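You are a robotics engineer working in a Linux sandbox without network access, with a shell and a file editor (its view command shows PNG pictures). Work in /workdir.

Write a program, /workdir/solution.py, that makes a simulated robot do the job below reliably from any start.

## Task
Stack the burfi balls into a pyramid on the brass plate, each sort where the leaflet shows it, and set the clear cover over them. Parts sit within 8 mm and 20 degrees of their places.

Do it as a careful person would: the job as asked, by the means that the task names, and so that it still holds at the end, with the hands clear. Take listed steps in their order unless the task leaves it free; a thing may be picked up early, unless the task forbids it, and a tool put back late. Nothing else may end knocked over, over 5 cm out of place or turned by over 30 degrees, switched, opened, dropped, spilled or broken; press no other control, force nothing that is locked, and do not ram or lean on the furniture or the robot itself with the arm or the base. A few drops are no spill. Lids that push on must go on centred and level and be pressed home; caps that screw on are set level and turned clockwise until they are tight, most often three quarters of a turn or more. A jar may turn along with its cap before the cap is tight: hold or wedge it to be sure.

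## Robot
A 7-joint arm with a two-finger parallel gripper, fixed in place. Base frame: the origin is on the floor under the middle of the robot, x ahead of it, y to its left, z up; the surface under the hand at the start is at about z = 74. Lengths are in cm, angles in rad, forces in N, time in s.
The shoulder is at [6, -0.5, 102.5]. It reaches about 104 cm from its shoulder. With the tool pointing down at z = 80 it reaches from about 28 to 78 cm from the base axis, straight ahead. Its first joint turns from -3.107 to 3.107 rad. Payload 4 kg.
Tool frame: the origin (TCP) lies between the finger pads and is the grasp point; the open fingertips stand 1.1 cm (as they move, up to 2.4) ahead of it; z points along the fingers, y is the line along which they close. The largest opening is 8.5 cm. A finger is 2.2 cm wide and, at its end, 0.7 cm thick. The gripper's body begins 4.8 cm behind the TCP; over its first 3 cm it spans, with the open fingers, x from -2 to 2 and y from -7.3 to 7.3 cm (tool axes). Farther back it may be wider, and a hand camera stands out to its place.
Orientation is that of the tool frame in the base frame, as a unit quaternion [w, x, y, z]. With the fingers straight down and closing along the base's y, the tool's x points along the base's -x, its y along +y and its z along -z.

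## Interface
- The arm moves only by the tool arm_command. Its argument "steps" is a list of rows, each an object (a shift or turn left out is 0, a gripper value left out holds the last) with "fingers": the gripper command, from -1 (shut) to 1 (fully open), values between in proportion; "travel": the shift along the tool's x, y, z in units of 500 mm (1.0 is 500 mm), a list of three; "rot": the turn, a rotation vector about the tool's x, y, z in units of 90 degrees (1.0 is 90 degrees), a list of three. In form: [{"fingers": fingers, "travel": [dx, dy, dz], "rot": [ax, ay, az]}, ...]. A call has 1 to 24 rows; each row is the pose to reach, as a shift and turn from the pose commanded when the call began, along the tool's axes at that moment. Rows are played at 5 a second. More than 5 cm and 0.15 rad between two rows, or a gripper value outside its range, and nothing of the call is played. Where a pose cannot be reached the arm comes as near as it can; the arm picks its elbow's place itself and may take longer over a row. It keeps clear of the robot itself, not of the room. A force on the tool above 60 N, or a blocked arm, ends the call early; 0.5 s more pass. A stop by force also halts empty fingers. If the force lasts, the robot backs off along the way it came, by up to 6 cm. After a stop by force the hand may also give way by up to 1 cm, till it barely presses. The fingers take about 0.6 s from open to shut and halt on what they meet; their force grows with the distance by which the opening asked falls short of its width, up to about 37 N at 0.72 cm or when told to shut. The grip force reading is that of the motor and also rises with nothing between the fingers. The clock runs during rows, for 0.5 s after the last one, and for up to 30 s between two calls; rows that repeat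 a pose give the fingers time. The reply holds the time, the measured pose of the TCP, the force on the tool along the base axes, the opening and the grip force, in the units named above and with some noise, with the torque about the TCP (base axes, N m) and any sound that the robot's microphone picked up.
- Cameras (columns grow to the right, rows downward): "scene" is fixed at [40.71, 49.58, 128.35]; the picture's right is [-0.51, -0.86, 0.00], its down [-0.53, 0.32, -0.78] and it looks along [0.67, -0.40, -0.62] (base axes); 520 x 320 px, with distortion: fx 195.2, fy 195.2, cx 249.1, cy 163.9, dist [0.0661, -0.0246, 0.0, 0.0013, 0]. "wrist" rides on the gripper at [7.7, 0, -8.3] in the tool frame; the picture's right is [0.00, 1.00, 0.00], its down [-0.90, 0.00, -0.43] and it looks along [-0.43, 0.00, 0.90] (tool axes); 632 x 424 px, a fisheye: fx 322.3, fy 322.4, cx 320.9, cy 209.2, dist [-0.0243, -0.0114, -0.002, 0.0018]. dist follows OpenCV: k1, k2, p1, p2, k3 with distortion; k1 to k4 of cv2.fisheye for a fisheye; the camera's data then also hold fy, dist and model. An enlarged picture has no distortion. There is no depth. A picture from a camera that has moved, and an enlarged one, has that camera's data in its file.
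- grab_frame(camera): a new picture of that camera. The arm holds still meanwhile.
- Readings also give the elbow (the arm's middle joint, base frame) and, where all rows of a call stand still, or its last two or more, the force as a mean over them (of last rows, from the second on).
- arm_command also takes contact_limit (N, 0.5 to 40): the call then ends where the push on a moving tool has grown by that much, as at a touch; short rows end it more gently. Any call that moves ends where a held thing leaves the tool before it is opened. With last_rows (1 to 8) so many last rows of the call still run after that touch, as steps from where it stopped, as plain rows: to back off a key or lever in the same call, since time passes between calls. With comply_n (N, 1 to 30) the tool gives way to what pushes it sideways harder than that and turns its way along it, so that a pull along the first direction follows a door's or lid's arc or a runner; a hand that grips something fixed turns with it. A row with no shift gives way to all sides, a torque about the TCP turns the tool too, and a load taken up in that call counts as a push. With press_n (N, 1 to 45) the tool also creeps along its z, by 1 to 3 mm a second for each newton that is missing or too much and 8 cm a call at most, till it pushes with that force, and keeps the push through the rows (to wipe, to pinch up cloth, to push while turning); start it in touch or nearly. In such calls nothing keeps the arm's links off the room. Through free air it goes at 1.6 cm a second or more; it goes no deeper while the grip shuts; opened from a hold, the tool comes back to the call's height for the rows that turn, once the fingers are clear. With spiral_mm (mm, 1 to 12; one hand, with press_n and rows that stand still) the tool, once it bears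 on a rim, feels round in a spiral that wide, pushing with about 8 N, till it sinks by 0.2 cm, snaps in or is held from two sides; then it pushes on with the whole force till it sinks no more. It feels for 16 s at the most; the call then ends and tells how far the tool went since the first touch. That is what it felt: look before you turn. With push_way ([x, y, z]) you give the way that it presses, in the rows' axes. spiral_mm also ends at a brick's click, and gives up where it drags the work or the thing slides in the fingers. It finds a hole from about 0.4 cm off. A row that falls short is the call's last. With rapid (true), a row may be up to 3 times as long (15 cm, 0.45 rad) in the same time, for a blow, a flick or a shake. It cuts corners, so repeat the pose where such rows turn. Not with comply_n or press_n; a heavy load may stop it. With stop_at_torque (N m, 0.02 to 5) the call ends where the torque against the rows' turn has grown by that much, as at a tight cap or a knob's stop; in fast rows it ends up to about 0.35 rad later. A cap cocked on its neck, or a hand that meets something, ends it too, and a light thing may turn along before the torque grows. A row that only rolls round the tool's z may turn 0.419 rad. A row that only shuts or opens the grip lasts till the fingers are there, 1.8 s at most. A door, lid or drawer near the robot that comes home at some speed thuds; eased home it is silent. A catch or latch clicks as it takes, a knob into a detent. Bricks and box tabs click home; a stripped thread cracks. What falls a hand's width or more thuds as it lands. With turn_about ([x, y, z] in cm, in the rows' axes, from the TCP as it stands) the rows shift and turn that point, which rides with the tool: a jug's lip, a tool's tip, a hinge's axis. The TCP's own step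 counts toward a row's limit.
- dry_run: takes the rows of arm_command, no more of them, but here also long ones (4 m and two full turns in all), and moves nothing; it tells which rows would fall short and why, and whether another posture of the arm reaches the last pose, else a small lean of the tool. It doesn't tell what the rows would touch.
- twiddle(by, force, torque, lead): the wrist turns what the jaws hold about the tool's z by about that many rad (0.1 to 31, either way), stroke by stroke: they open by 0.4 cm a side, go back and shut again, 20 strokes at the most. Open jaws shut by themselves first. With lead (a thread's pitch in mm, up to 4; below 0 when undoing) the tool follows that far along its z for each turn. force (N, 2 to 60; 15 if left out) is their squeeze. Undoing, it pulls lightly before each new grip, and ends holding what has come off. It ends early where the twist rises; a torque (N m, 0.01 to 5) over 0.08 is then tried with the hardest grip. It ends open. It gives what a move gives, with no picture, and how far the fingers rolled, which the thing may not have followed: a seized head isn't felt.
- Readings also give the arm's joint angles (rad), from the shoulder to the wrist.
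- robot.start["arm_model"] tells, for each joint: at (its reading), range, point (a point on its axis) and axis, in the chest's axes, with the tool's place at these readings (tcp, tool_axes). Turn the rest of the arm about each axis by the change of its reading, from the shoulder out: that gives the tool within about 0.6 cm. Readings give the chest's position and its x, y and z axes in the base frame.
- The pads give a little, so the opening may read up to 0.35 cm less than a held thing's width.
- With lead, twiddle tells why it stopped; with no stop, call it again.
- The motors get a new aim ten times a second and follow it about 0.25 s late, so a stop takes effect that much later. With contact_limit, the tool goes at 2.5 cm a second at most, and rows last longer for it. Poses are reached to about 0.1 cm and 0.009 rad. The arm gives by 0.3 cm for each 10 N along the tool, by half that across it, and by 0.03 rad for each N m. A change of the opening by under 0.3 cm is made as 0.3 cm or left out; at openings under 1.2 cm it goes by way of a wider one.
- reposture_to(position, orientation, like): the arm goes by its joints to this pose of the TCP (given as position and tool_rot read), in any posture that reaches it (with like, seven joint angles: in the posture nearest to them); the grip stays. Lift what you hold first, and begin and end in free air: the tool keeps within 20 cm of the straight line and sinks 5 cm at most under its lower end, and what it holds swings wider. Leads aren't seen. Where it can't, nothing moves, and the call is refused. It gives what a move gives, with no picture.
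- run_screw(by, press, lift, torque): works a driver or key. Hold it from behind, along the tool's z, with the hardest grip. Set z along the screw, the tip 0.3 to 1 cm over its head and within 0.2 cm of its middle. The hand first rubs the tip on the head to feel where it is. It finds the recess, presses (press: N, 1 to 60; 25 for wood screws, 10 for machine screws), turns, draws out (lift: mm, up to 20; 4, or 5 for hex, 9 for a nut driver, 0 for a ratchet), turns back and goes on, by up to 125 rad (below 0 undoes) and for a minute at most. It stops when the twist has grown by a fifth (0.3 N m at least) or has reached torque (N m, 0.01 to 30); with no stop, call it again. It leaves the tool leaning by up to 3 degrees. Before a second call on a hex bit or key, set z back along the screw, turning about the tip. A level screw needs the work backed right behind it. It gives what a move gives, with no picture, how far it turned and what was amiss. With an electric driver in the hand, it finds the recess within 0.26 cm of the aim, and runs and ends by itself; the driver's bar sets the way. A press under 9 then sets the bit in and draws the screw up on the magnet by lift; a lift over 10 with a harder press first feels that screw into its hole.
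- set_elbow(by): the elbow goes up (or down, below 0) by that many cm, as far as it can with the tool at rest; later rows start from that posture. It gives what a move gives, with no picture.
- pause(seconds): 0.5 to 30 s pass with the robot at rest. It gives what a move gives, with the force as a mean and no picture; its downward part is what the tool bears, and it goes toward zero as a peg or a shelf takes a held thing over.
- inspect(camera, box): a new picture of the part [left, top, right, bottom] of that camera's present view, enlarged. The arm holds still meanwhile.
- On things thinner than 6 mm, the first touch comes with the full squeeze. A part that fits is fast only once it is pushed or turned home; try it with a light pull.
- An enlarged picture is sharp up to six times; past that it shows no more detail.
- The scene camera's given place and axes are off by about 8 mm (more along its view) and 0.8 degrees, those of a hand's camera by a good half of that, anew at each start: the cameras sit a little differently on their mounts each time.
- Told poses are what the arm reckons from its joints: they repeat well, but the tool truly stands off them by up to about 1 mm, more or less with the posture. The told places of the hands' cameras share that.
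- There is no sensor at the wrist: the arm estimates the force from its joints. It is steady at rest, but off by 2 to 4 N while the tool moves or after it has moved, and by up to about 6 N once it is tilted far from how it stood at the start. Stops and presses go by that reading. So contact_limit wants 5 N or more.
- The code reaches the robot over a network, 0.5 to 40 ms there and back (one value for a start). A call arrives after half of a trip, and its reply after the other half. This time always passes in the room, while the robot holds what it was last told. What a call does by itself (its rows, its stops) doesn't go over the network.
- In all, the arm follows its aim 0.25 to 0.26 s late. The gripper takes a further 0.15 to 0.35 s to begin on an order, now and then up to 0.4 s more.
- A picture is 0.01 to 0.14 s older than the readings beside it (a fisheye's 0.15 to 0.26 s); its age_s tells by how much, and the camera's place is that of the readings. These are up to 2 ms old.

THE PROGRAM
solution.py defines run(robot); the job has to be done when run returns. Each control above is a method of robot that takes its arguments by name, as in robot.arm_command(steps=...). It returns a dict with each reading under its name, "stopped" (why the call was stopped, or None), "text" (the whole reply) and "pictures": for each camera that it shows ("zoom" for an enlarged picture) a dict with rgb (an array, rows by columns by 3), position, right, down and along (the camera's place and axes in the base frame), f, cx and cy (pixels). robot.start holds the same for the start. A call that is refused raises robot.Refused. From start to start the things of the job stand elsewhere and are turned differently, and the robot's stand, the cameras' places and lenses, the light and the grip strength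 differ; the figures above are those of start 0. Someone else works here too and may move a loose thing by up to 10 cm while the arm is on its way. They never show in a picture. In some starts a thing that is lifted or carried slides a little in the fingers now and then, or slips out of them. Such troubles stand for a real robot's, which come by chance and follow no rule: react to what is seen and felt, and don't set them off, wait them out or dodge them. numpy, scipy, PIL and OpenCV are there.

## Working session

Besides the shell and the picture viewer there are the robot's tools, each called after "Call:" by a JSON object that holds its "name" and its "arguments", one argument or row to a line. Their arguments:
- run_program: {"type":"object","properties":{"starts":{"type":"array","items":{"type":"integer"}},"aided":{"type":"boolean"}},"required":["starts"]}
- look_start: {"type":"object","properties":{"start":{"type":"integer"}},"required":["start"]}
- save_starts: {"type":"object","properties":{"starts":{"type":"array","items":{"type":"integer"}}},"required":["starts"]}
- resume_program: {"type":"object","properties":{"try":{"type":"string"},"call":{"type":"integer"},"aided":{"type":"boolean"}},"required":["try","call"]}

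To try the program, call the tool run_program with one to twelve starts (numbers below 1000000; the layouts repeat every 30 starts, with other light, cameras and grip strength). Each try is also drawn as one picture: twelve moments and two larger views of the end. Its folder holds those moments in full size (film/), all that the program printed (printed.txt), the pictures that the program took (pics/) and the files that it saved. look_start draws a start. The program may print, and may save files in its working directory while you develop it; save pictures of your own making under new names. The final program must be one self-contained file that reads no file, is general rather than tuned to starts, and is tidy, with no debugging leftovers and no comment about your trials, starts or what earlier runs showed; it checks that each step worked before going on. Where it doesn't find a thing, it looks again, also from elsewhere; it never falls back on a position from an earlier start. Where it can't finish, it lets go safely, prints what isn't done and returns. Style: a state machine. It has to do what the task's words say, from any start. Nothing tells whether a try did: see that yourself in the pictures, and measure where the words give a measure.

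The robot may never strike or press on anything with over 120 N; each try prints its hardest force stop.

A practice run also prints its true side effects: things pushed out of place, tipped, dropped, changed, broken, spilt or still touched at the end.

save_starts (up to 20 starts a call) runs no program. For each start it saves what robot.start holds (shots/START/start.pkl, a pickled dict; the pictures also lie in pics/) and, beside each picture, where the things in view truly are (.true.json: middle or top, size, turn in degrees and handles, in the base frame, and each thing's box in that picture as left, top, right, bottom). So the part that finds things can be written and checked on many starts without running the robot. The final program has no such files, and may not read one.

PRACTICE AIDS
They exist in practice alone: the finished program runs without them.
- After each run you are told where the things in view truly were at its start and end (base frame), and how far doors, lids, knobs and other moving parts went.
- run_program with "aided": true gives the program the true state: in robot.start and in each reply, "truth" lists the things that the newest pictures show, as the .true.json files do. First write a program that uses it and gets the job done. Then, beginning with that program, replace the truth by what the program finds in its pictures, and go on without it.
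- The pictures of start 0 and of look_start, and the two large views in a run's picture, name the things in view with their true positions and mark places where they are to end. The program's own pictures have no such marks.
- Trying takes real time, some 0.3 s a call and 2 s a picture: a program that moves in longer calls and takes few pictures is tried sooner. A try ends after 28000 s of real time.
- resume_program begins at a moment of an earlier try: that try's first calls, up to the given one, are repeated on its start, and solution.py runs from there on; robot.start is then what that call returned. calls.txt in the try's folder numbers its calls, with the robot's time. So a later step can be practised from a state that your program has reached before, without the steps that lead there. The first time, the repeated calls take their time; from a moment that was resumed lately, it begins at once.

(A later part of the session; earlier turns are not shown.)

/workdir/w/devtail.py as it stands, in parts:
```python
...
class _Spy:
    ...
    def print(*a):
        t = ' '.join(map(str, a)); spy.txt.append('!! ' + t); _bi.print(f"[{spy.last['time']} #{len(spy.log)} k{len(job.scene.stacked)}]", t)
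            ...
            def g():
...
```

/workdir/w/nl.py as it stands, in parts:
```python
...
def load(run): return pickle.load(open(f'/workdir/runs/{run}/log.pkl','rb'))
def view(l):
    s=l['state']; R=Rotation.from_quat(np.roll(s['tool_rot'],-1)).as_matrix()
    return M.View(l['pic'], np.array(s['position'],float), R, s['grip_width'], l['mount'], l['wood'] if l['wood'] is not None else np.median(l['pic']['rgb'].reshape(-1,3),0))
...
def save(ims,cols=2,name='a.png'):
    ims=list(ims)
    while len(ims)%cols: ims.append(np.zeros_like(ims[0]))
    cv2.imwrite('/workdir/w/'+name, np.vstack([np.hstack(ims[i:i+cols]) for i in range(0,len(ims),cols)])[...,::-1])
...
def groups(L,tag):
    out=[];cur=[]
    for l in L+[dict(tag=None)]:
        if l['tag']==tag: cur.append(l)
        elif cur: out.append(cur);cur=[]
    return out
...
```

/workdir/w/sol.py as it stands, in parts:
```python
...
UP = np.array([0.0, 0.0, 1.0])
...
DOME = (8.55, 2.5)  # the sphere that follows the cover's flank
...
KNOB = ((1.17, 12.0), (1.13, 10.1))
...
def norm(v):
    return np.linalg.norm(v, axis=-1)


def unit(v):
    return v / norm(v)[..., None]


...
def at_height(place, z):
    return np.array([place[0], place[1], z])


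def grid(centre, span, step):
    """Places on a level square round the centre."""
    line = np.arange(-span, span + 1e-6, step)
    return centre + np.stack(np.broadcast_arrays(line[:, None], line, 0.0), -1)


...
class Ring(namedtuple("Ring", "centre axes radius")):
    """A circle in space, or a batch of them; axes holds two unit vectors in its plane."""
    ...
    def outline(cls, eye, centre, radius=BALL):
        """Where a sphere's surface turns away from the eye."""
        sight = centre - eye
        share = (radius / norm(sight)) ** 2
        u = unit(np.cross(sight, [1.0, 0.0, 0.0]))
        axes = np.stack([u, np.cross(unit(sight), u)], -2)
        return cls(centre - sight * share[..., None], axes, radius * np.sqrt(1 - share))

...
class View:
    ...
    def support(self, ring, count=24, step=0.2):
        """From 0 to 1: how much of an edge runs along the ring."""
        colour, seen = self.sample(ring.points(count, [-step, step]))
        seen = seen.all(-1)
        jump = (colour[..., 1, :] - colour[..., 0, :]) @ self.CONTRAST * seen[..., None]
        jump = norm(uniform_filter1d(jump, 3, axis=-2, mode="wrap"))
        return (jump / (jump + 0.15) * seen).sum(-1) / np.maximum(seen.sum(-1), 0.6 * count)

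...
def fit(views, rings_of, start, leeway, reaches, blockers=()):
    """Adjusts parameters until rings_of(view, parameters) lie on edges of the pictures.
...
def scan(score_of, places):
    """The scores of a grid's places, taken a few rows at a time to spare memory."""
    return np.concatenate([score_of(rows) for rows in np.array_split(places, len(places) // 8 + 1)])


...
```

```bash
cd /workdir/w && cat > d20.py <<'EOF'
from nl import *
ims=[]
for s in (70,71,73,74,77):
    L=load(f'013_start{s}'); g=groups(L,'check_cover')[0]
    c=[t for t in g[0]['truth'] if 'cover' in t['name']]; print(s,c)
    ims+=[l['pic']['rgb'] for l in g[:3]]
save(ims,3)
EOF
python d20.py; tail -12 ../runs/013_start70/notes.txt;  tail -22 ../runs/013_start69/notes.txt
```

```text
70 [{'name': 'clear cover', 'centre': [56.6, 8.0, 81.1], 'size': [17.2, 17.2, 12.2], 'yaw': -177.0, 'tilt': 4, 'foot_top_z': [74.2, 88.0]}]
71 [{'name': 'clear cover', 'centre': [67.3, -3.8, 82.8], 'size': [17.2, 17.2, 12.2], 'yaw': -172.0, 'tilt': 17, 'foot_top_z': [73.7, 91.9]}]
73 [{'name': 'clear cover', 'centre': [45.6, 2.3, 81.9], 'size': [17.2, 17.2, 12.2], 'yaw': -177.0, 'tilt': 13, 'foot_top_z': [73.6, 90.1]}]
74 [{'name': 'clear cover', 'centre': [56.7, -18.7, 81.2], 'size': [17.2, 17.2, 12.2], 'yaw': -137.0, 'tilt': 7, 'foot_top_z': [73.7, 88.6]}]
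77 [{'name': 'clear cover', 'centre': [59.2, -0.8, 82.0], 'size': [17.2, 17.2, 12.2], 'yaw': -32.0, 'tilt': 12, 'foot_top_z': [73.8, 90.1]}]
494.9 #114 find_plate k14
500.2 #115 survey k14 mount [-0.25  0.31  0.1  -0.    0.    0.  ] wood [139. 120.  77.]
539.7 #133 review k14
563.2 #136 choose k14 loose 0 cover [ 46.08 -16.65  74.  ][]
563.2 #136 aim_cover k14 [ 46.08 -16.65  74.  ] Plate(base=array([56.38,  7.79, 74.  ]), yaw=np.float64(0.059519688926455684))
573.9 #138 pick_cover k14 [ 44.56 -16.71  74.  ] Plate(base=array([56.38,  7.79, 74.  ]), yaw=np.float64(0.059519688926455684))
579.3 #139 carry_cover k14 [ 44.56 -16.71  74.  ] Plate(base=array([56.38,  7.79, 74.  ]), yaw=np.float64(0.059519688926455684))
586.4 #140 seat_cover k14 [ 44.56 -16.71  74.  ] Plate(base=array([56.34,  7.77, 74.  ]), yaw=np.float64(0.059519688926455684))
   STOP stopped in row 19: the force on the tool changed by as much as was asked; the commanded pose now lies on the row's line, as far along as the tool got [56.39, 7.79, 87.81] [-1.2, 0.5, -0.8] 2.37
594.9 #140 check_cover k14 [ 44.56 -16.71  74.  ] Plate(base=array([56.34,  7.77, 74.  ]), yaw=np.float64(0.059519688926455684))
603.2 #143 finish k14 [56.33  7.75 74.74] Plate(base=array([56.34,  7.81, 74.  ]), yaw=np.float64(0.059519688926455684))
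!! Done: the pyramid stands under its cover.
475.2 #111 choose k14 loose 0 cover [ 77.65 -28.2   74.  ]
475.2 #111 aim_cover k14 [ 77.65 -28.2   74.  ] Plate(base=array([52.13, 12.53, 74.  ]), yaw=np.float64(0.06693914772724717))
482.8 #113 pick_cover k14 [ 77.64 -28.18  74.  ] Plate(base=array([52.13, 12.53, 74.  ]), yaw=np.float64(0.06693914772724717))
488.6 #114 carry_cover k14 [ 77.64 -28.18  74.  ] Plate(base=array([52.13, 12.53, 74.  ]), yaw=np.float64(0.06693914772724717))
   STOP stopped in row 5: the held thing left the tool; the commanded pose is now the measured one [77.34, -28.01, 93.49] [0.4, 1.6, -1.3] 0.0
!! carry_cover: stopped in row 5: the held thing left the tool; the commanded pose is now the measured one
490.2 #114 recover k14 [ 77.64 -28.18  74.  ] Plate(base=array([52.13, 12.53, 74.  ]), yaw=np.float64(0.06693914772724717))
495.4 #114 find_plate k14
501.6 #115 survey k14 mount [-0.33  0.44  1.23 -0.    0.01  0.01] wood [141. 118.  73.]
541.3 #133 review k14
564.7 #136 choose k14 loose 0 cover [ 76.85 -26.7   74.  ][]
564.7 #136 aim_cover k14 [ 76.85 -26.7   74.  ] Plate(base=array([52.12, 12.52, 74.  ]), yaw=np.float64(0.06595720374941742))
575.5 #138 pick_cover k14 [ 76.79 -26.65  74.  ] Plate(base=array([52.12, 12.52, 74.  ]), yaw=np.float64(0.06595720374941742))
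581.2 #139 carry_cover k14 [ 76.79 -26.65  74.  ] Plate(base=array([52.12, 12.52, 74.  ]), yaw=np.float64(0.06595720374941742))
   STOP FAULT at [51.7, 12.45, 96.16] [51.7, 12.45, 96.16] [-0.5, 1.7, -1.4] 4.44
!! carry_cover: FAULT at [51.7, 12.45, 96.16]
591.7 #139 recover k14 [ 76.79 -26.65  74.  ] Plate(base=array([52.12, 12.52, 74.  ]), yaw=np.float64(0.06595720374941742))
596.9 #139 find_plate k14
600.4 #140 survey k14 mount [-0.33  0.44  1.23 -0.    0.01  0.01] wood [141. 118.  73.]
640.7 #158 check_cover k14 None Plate(base=array([52.17, 12.57, 74.  ]), yaw=np.float64(0.06989231559650114))
658.9 #161 finish k14 [52.07 12.73 74.22] Plate(base=array([52.14, 12.56, 74.  ]), yaw=np.float64(0.06989231559650114))
!! Done: the pyramid stands under its cover.
```

View /workdir/w/a.png

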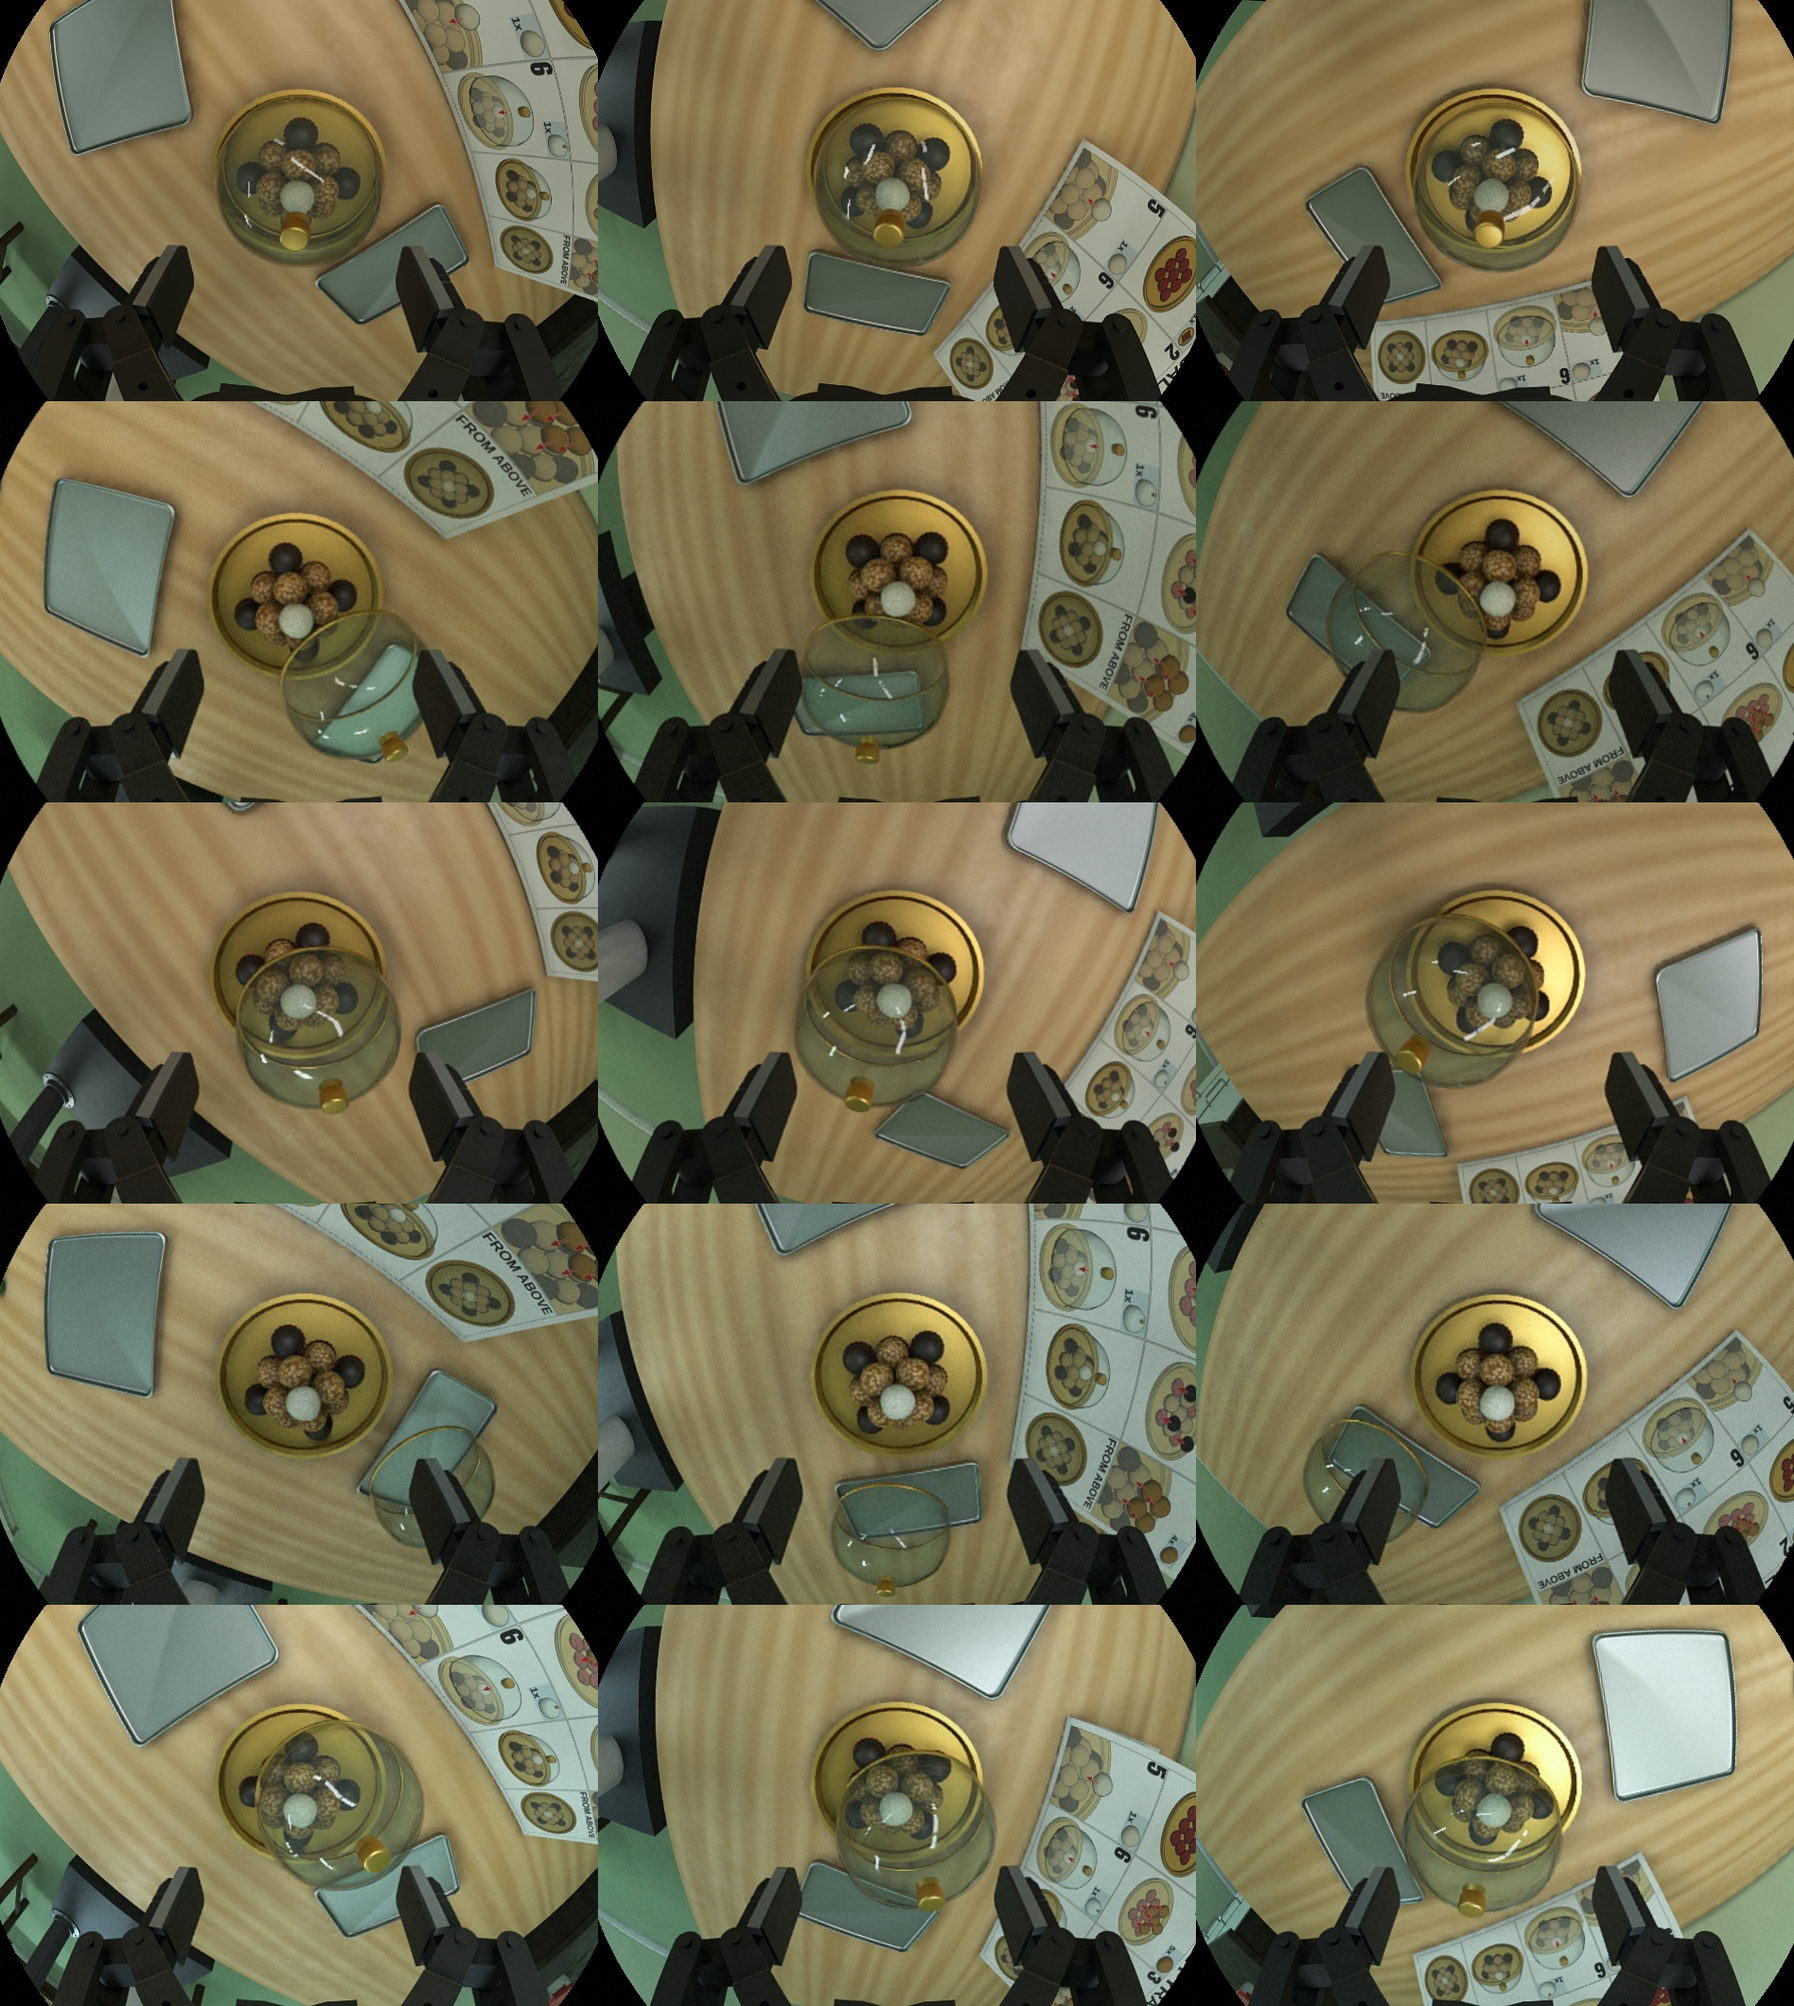

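```bash
cd /workdir/w && cp sol.py sol_v1.py && cat > cv1.py <<'EOF'
import os; os.environ['OMP_NUM_THREADS']='1';os.environ['OPENBLAS_NUM_THREADS']='1'
from nl import *
from sol import *
def about(centre, normal, radius):
    u = unit(np.cross(normal, [1.0, 0.0, 0.0]))
    return Ring(centre, np.stack([u, np.cross(normal, u)], -2), radius)
HOOP=(8.3,0.5)
class Cover(namedtuple("Cover", "top tilt")):
    @property
    def axis(self): return unit(self.tilt + UP)
    def at(self, height): return self.top + (height - KNOB[0][1]) * self.axis
    def ring(self, shape): return about(self.at(shape[1]), self.axis, shape[0])
    def knob(self): return [self.ring(s) for s in KNOB]
    def body(self, view): return [Ring.outline(view.eye, self.at(DOME[1]), DOME[0]), self.ring(HOOP)]
Z=np.zeros(3)
def body_seen(v,c,w=(1,1),step=.3): return sum(k*v.support(r,36,step) for k,r in zip(w,c.body(v)))/sum(w)
def locate(views, near, span, w=(1,1), step=.3):
    tops = grid(near, span, 0.15)[..., None, :] + np.outer(np.arange(-span,span+.1,.25), UP)
    score = scan(lambda rows: sum(v.support(r, 24, 0.12) for v in views for r in Cover(rows,Z).knob()), tops)
    top = tops.reshape(-1,3)[score.argmax()]
    tilts = grid(Z,0.4,0.02)
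    score = scan(lambda rows: sum(body_seen(v,Cover(top,rows),w,step) for v in views), tilts)
    tilt = tilts.reshape(-1,3)[score.argmax()]
    c0=Cover(top,tilt)
    def rings(v,x):
        c=Cover(x[:3],at_height(x[3:],0)); return c.knob()+[r for k,r in zip(w,c.body(v)) if k]
    x=fit(views,rings,np.r_[top,tilt[:2]],(1,1,1,.1,.1),(.3,.2))
    return c0,Cover(x[:3],at_height(x[3:],0))
def tcover(g): return next((t for l in g for t in (l['truth'] or []) if 'cover' in t['name']),None)
if __name__=='__main__':
  import glob
  for run in sorted(glob.glob(f'../runs/{sys.argv[1]}_*/log.pkl')):
    L=load(run.split('/')[-2])
    for tag in ('aim_cover','check_cover'):
      for g in groups(L,tag)[:2]:
        t=tcover(g)
        if t is None or len(g)<2: continue
        vs=[view(l) for l in g]; C=np.array(t['centre'])
        best=None
        near=C+5.9*UP
        s=f"{run.split('/')[-2]} {tag:11s} tilt {t.get('tilt',0):2d}"
        for w in ((1,1),(1,0),(0,1)):
            c0,c=locate(vs,near,2.2 if t.get('tilt',0)>3 else .8,w)
            s+=f" | {np.degrees(norm(c0.tilt)):4.1f} {np.degrees(np.arctan(norm(c.tilt))):4.1f} {c.at(6.1)-C}"
            if w==(1,1): s+=f" sup {np.array([[v.support(r,36,.3) for r in c.body(v)] for v in vs]).min(0)} {min(v.support(c.knob()[0]) for v in vs):.2f}"
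        print(s,flush=True)
EOF
(timeout 570 python cv1.py 013 > o0.txt 2>&1 &  timeout 570 python cv1.py 011 > o1.txt 2>&1; wait); cat o0.txt o1.txt
```

```text
013_start68 aim_cover   tilt  0 |  1.1  0.2 [ 0.01 -0.05  0.1 ] sup [0.6  0.33] 0.61 |  0.0  0.3 [ 0.01 -0.05  0.11] |  3.6  4.0 [ 0.23 -0.13 -0.22]
013_start68 aim_cover   tilt  2 |  2.3  2.7 [ 0.06  0.02 -0.12] sup [0.58 0.43] 0.61 |  2.3  1.9 [ 0.07 -0.03  0.08] |  3.6  2.8 [ 0.07  0.03 -0.1 ]
013_start68 check_cover tilt  0 |  1.6  0.8 [ 0.02  0.06 -0.09] sup [0.6 0.4] 0.67 |  1.1  0.4 [0.06 0.02 0.  ] |  2.3  1.4 [ 0.11  0.15 -0.02]
013_start69 aim_cover   tilt  0 |  1.6  0.7 [-0.03 -0.05  0.  ] sup [0.55 0.36] 0.65 |  0.0  0.6 [-0.02 -0.06  0.1 ] |  1.6  0.7 [-0.02 -0.07 -0.05]
013_start69 aim_cover   tilt  0 |  1.1  0.6 [-0.02 -0.02 -0.02] sup [0.54 0.37] 0.64 |  0.0  0.4 [-0.03 -0.04  0.06] |  1.1  0.6 [-0.01 -0.02 -0.07]
013_start69 check_cover tilt  0 |  0.0  0.8 [ 0.03 -0.04 -0.09] sup [0.62 0.41] 0.63 |  0.0  0.5 [ 0.05 -0.03  0.08] |  1.1  0.7 [ 0.05 -0.05 -0.2 ]
013_start70 aim_cover   tilt  0 |  1.6  0.3 [-0.01 -0.01  0.02] sup [0.6  0.36] 0.60 |  0.0  0.4 [-0.01 -0.01  0.04] |  1.6  0.9 [ 0.08 -0.04 -0.03]
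013_start70 aim_cover   tilt  5 |  4.1  4.5 [ 0.03 -0.04  0.01] sup [0.66 0.41] 0.65 |  4.1  4.6 [ 0.04 -0.04  0.05] |  5.7  4.6 [ 0.01 -0.03 -0.11]
013_start70 check_cover tilt  4 |  4.1  4.1 [ 0.02  0.   -0.03] sup [0.58 0.38] 0.65 |  4.1  3.5 [ 0.02 -0.09 -0.09] |  2.3  3.1 [-0.14 -0.03 -0.16]
013_start71 aim_cover   tilt  0 |  0.0  1.0 [ 0.06  0.03 -0.  ] sup [0.52 0.33] 0.61 |  1.1  0.1 [0.06 0.02 0.11] |  4.7  4.0 [-0.31  0.22  0.  ]
013_start71 aim_cover   tilt  0 |  0.0  0.8 [-0.04  0.12 -0.07] sup [0.51 0.28] 0.57 |  0.0  1.2 [-0.05  0.13 -0.07] |  1.6  0.6 [-0.05  0.08 -0.04]
013_start71 check_cover tilt 17 | 18.7 17.5 [ 0.01  0.2  -0.46] sup [0.46 0.42] 0.00 | 18.7 15.7 [ 0.01  0.   -0.14] | 18.9 18.0 [ 0.12  0.35 -0.07]
013_start71 check_cover tilt 17 | 18.5 18.1 [-0.    0.35 -0.2 ] sup [0.42 0.43] 0.26 | 12.8 16.0 [-0.02  0.07 -0.05] | 18.5 18.1 [-0.03  0.4  -0.07]
013_start72 aim_cover   tilt  0 |  1.1  0.3 [0.08 0.   0.12] sup [0.58 0.35] 0.60 |  0.0  0.5 [ 0.08 -0.    0.14] |  2.6  0.9 [ 0.12  0.03 -0.06]
013_start72 aim_cover   tilt  0 |  1.1  0.7 [ 0.04 -0.07 -0.18] sup [0.59 0.43] 0.69 |  0.0  1.1 [ 0.08 -0.08 -0.17] |  1.6  0.6 [ 0.05  0.02 -0.12]
013_start72 check_cover tilt  0 |  1.6  0.8 [-0.03  0.09  0.03] sup [0.57 0.44] 0.63 |  0.0  0.8 [0.02 0.04 0.12] |  1.6  0.7 [ 0.01 -0.   -0.15]
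013_start73 aim_cover   tilt  0 |  1.6  0.1 [-0.06  0.02  0.1 ] sup [0.61 0.33] 0.63 |  0.0  0.6 [-0.07  0.02  0.07] |  2.6  0.9 [ 0.01  0.04 -0.02]
013_start73 check_cover tilt 13 | 12.8 13.5 [-0.06  0.06 -0.03] sup [0.51 0.47] 0.65 | 12.8 13.5 [-0.04  0.05 -0.03] | 12.8 13.5 [-0.08  0.07 -0.02]
013_start73 check_cover tilt 13 | 11.5 13.5 [-0.04  0.06 -0.02] sup [0.49 0.47] 0.63 | 10.4 13.1 [-0.03  0.03 -0.01] | 11.5 13.5 [-0.04  0.07 -0.01]
013_start74 aim_cover   tilt  0 |  1.1  0.5 [ 0.04 -0.01  0.04] sup [0.59 0.32] 0.61 |  0.0  0.7 [ 0.02 -0.01  0.04] |  3.6  3.1 [ 0.31 -0.11 -0.05]
013_start74 aim_cover   tilt  7 |  5.7  7.5 [ 0.04 -0.05 -0.03] sup [0.62 0.42] 0.63 |  6.7  7.2 [ 0.05 -0.04  0.01] |  5.7  7.0 [ 0.02 -0.07 -0.22]
013_start74 check_cover tilt  7 |  3.6  4.7 [0.03 0.62 0.71] sup [0.41 0.33] 0.00 |  3.6  5.1 [0.05 0.56 0.69] |  5.7  5.7 [0.26 1.25 0.65]
013_start75 aim_cover   tilt  0 |  1.1  0.4 [0.02 0.05 0.01] sup [0.57 0.33] 0.61 |  0.0  0.4 [0.03 0.05 0.01] |  1.6  0.9 [-0.03  0.07 -0.18]
013_start75 check_cover tilt 13 | 11.7 13.1 [ 0.   -0.03 -0.04] sup [0.49 0.4 ] 0.67 | 13.8 13.4 [ 0.01 -0.02 -0.06] | 19.6 18.9 [0.12 0.52 0.03]
013_start75 check_cover tilt 13 | 11.5 13.3 [-0.   -0.01 -0.03] sup [0.47 0.4 ] 0.67 | 13.8 14.2 [-0.01  0.05 -0.08] | 11.5 13.2 [-0.    0.   -0.01]
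013_start76 aim_cover   tilt  0 |  1.1  0.2 [ 0.07 -0.03  0.11] sup [0.57 0.31] 0.60 |  0.0  0.3 [ 0.06 -0.04  0.11] |  3.6  2.9 [0.33 0.02 0.04]
013_start76 check_cover tilt 14 | 13.1 14.0 [ 0.12 -0.06 -0.  ] sup [0.49 0.42] 0.64 | 12.0 14.1 [ 0.13 -0.08 -0.04] | 13.1 14.0 [ 0.11 -0.04  0.02]
013_start76 check_cover tilt 14 | 12.0 13.7 [ 0.14 -0.06 -0.05] sup [0.49 0.39] 0.65 | 14.2 15.1 [0.12 0.12 0.05] | 12.0 14.1 [ 0.13 -0.05 -0.02]
013_start77 aim_cover   tilt  0 |  1.1  0.3 [-0.02  0.01  0.03] sup [0.56 0.33] 0.60 |  0.0  0.5 [-0.03  0.01  0.04] |  1.6  0.4 [-0.03  0.02 -0.01]
013_start77 check_cover tilt 12 | 10.6 12.2 [-0.09  0.06 -0.  ] sup [0.53 0.41] 0.63 | 12.2 12.3 [-0.1   0.04 -0.02] | 10.6 12.1 [-0.09  0.06  0.  ]
013_start77 check_cover tilt 12 | 10.6 12.3 [-0.09  0.07 -0.04] sup [0.55 0.45] 0.61 | 10.6 12.3 [-0.1   0.04 -0.01] | 11.5 12.3 [-0.08  0.07 -0.04]
011_start14 aim_cover   tilt  0 |  0.0  0.2 [ 0.1  -0.11  0.08] sup [0.57 0.32] 0.60 |  0.0  0.3 [ 0.1  -0.12  0.08] |  1.1  0.5 [ 0.07 -0.08 -0.01]
011_start14 check_cover tilt  0 |  1.6  0.8 [ 0.1   0.01 -0.12] sup [0.52 0.39] 0.64 |  1.1  0.5 [ 0.1   0.   -0.05] |  5.8  4.9 [ 0.03  0.45 -0.02]
011_start16 aim_cover   tilt  0 |  1.1  0.1 [-0.08  0.03 -0.02] sup [0.57 0.33] 0.63 |  0.0  0.8 [-0.15  0.01 -0.1 ] |  3.6  3.7 [ 0.25  0.07 -0.08]
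011_start16 check_cover tilt  0 |  1.6  1.2 [-0.12 -0.03 -0.06] sup [0.56 0.45] 0.65 |  1.6  1.4 [-0.13 -0.08 -0.03] |  1.6  1.3 [ 0.05 -0.14 -0.09]
011_start17 aim_cover   tilt  0 |  1.1  0.4 [-0.02  0.08  0.05] sup [0.57 0.32] 0.59 |  0.0  0.2 [-0.01  0.07  0.07] |  1.1  0.5 [-0.04  0.09 -0.01]
011_start17 check_cover tilt  0 |  1.1  1.1 [-0.09  0.13  0.02] sup [0.55 0.41] 0.65 |  1.1  1.0 [-0.11  0.11  0.05] |  1.1  1.2 [-0.12  0.04  0.06]
011_start33 aim_cover   tilt  0 |  1.1  0.2 [-0.06  0.    0.04] sup [0.56 0.3 ] 0.59 |  0.0  0.2 [-0.06  0.    0.03] |  3.2  3.3 [ 0.13  0.2  -0.01]
011_start33 check_cover tilt  0 |  1.1  1.2 [-0.3   0.12  0.37] sup [0.51 0.44] 0.51 |  0.0  0.8 [-0.05 -0.05 -0.03] |  1.1  1.1 [-0.08 -0.05 -0.04]
011_start41 aim_cover   tilt  0 |  1.6  0.4 [-0.04  0.04  0.04] sup [0.51 0.29] 0.61 |  0.0  0.2 [-0.03  0.02  0.1 ] |  5.1  4.0 [-0.37  0.24  0.1 ]
011_start41 check_cover tilt  0 |  1.6  1.1 [-0.07  0.01 -0.06] sup [0.5  0.41] 0.61 |  1.1  0.9 [-0.05 -0.02 -0.08] |  1.6  0.8 [-0.02 -0.05 -0.23]
011_start43 aim_cover   tilt  0 |  1.1  0.2 [0.01 0.02 0.12] sup [0.6  0.34] 0.62 |  0.0  0.4 [0.01 0.02 0.13] |  2.6  0.9 [0.08 0.03 0.02]
011_start43 check_cover tilt  0 |  1.1  0.8 [-0.06  0.04 -0.13] sup [0.64 0.46] 0.66 |  1.1  0.7 [-0.05  0.06  0.09] |  1.6  1.1 [-0.11  0.02 -0.02]
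011_start44 aim_cover   tilt  0 |  1.1  0.3 [ 0.02  0.05 -0.01] sup [0.56 0.31] 0.60 |  0.0  0.6 [-0.    0.06  0.  ] |  3.6  3.0 [ 0.31  0.01 -0.02]
011_start44 check_cover tilt  0 |  1.6  1.0 [-0.12  0.08 -0.14] sup [0.53 0.41] 0.65 |  1.1  0.7 [-0.13  0.04 -0.09] |  1.6  1.0 [-0.1   0.06 -0.23]
011_start46 aim_cover   tilt  0 |  1.1  0.4 [-0.01  0.05  0.01] sup [0.59 0.33] 0.62 |  0.0  0.7 [-0.02  0.05  0.02] |  3.6  3.0 [ 0.2   0.12 -0.14]
011_start46 aim_cover   tilt  0 |  1.1  0.3 [ 0.03 -0.07  0.11] sup [0.56 0.33] 0.62 |  0.0  0.4 [ 0.03 -0.08  0.14] |  1.6  0.9 [ 0.12 -0.04  0.1 ]
011_start46 check_cover tilt  0 |  1.6  1.0 [-0.04  0.02 -0.11] sup [0.54 0.38] 0.64 |  1.1  1.2 [-0.08  0.06 -0.01] |  6.9  6.2 [-0.01  0.54 -0.02]
011_start48 aim_cover   tilt  0 |  1.1  0.3 [ 0.02  0.01 -0.03] sup [0.54 0.32] 0.62 |  0.0  0.1 [ 0.03  0.   -0.01] |  1.6  1.3 [ 0.13  0.06 -0.  ]
011_start48 check_cover tilt  0 |  0.0  1.0 [-0.16  0.09  0.12] sup [0.55 0.4 ] 0.64 |  0.0  0.3 [-0.06  0.06  0.03] |  1.1  1.0 [-0.14  0.06  0.05]
011_start6 aim_cover   tilt  0 |  1.1  0.2 [0.   0.08 0.03] sup [0.55 0.33] 0.63 |  0.0  0.3 [0.01 0.08 0.03] |  2.6  0.9 [0.09 0.09 0.05]
011_start6 check_cover tilt  0 |  2.3  1.5 [-0.    0.2   0.18] sup [0.58 0.47] 0.66 |  1.1  0.7 [ 0.03  0.01 -0.06] |  6.7  5.1 [-0.19  0.43  0.05]
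```

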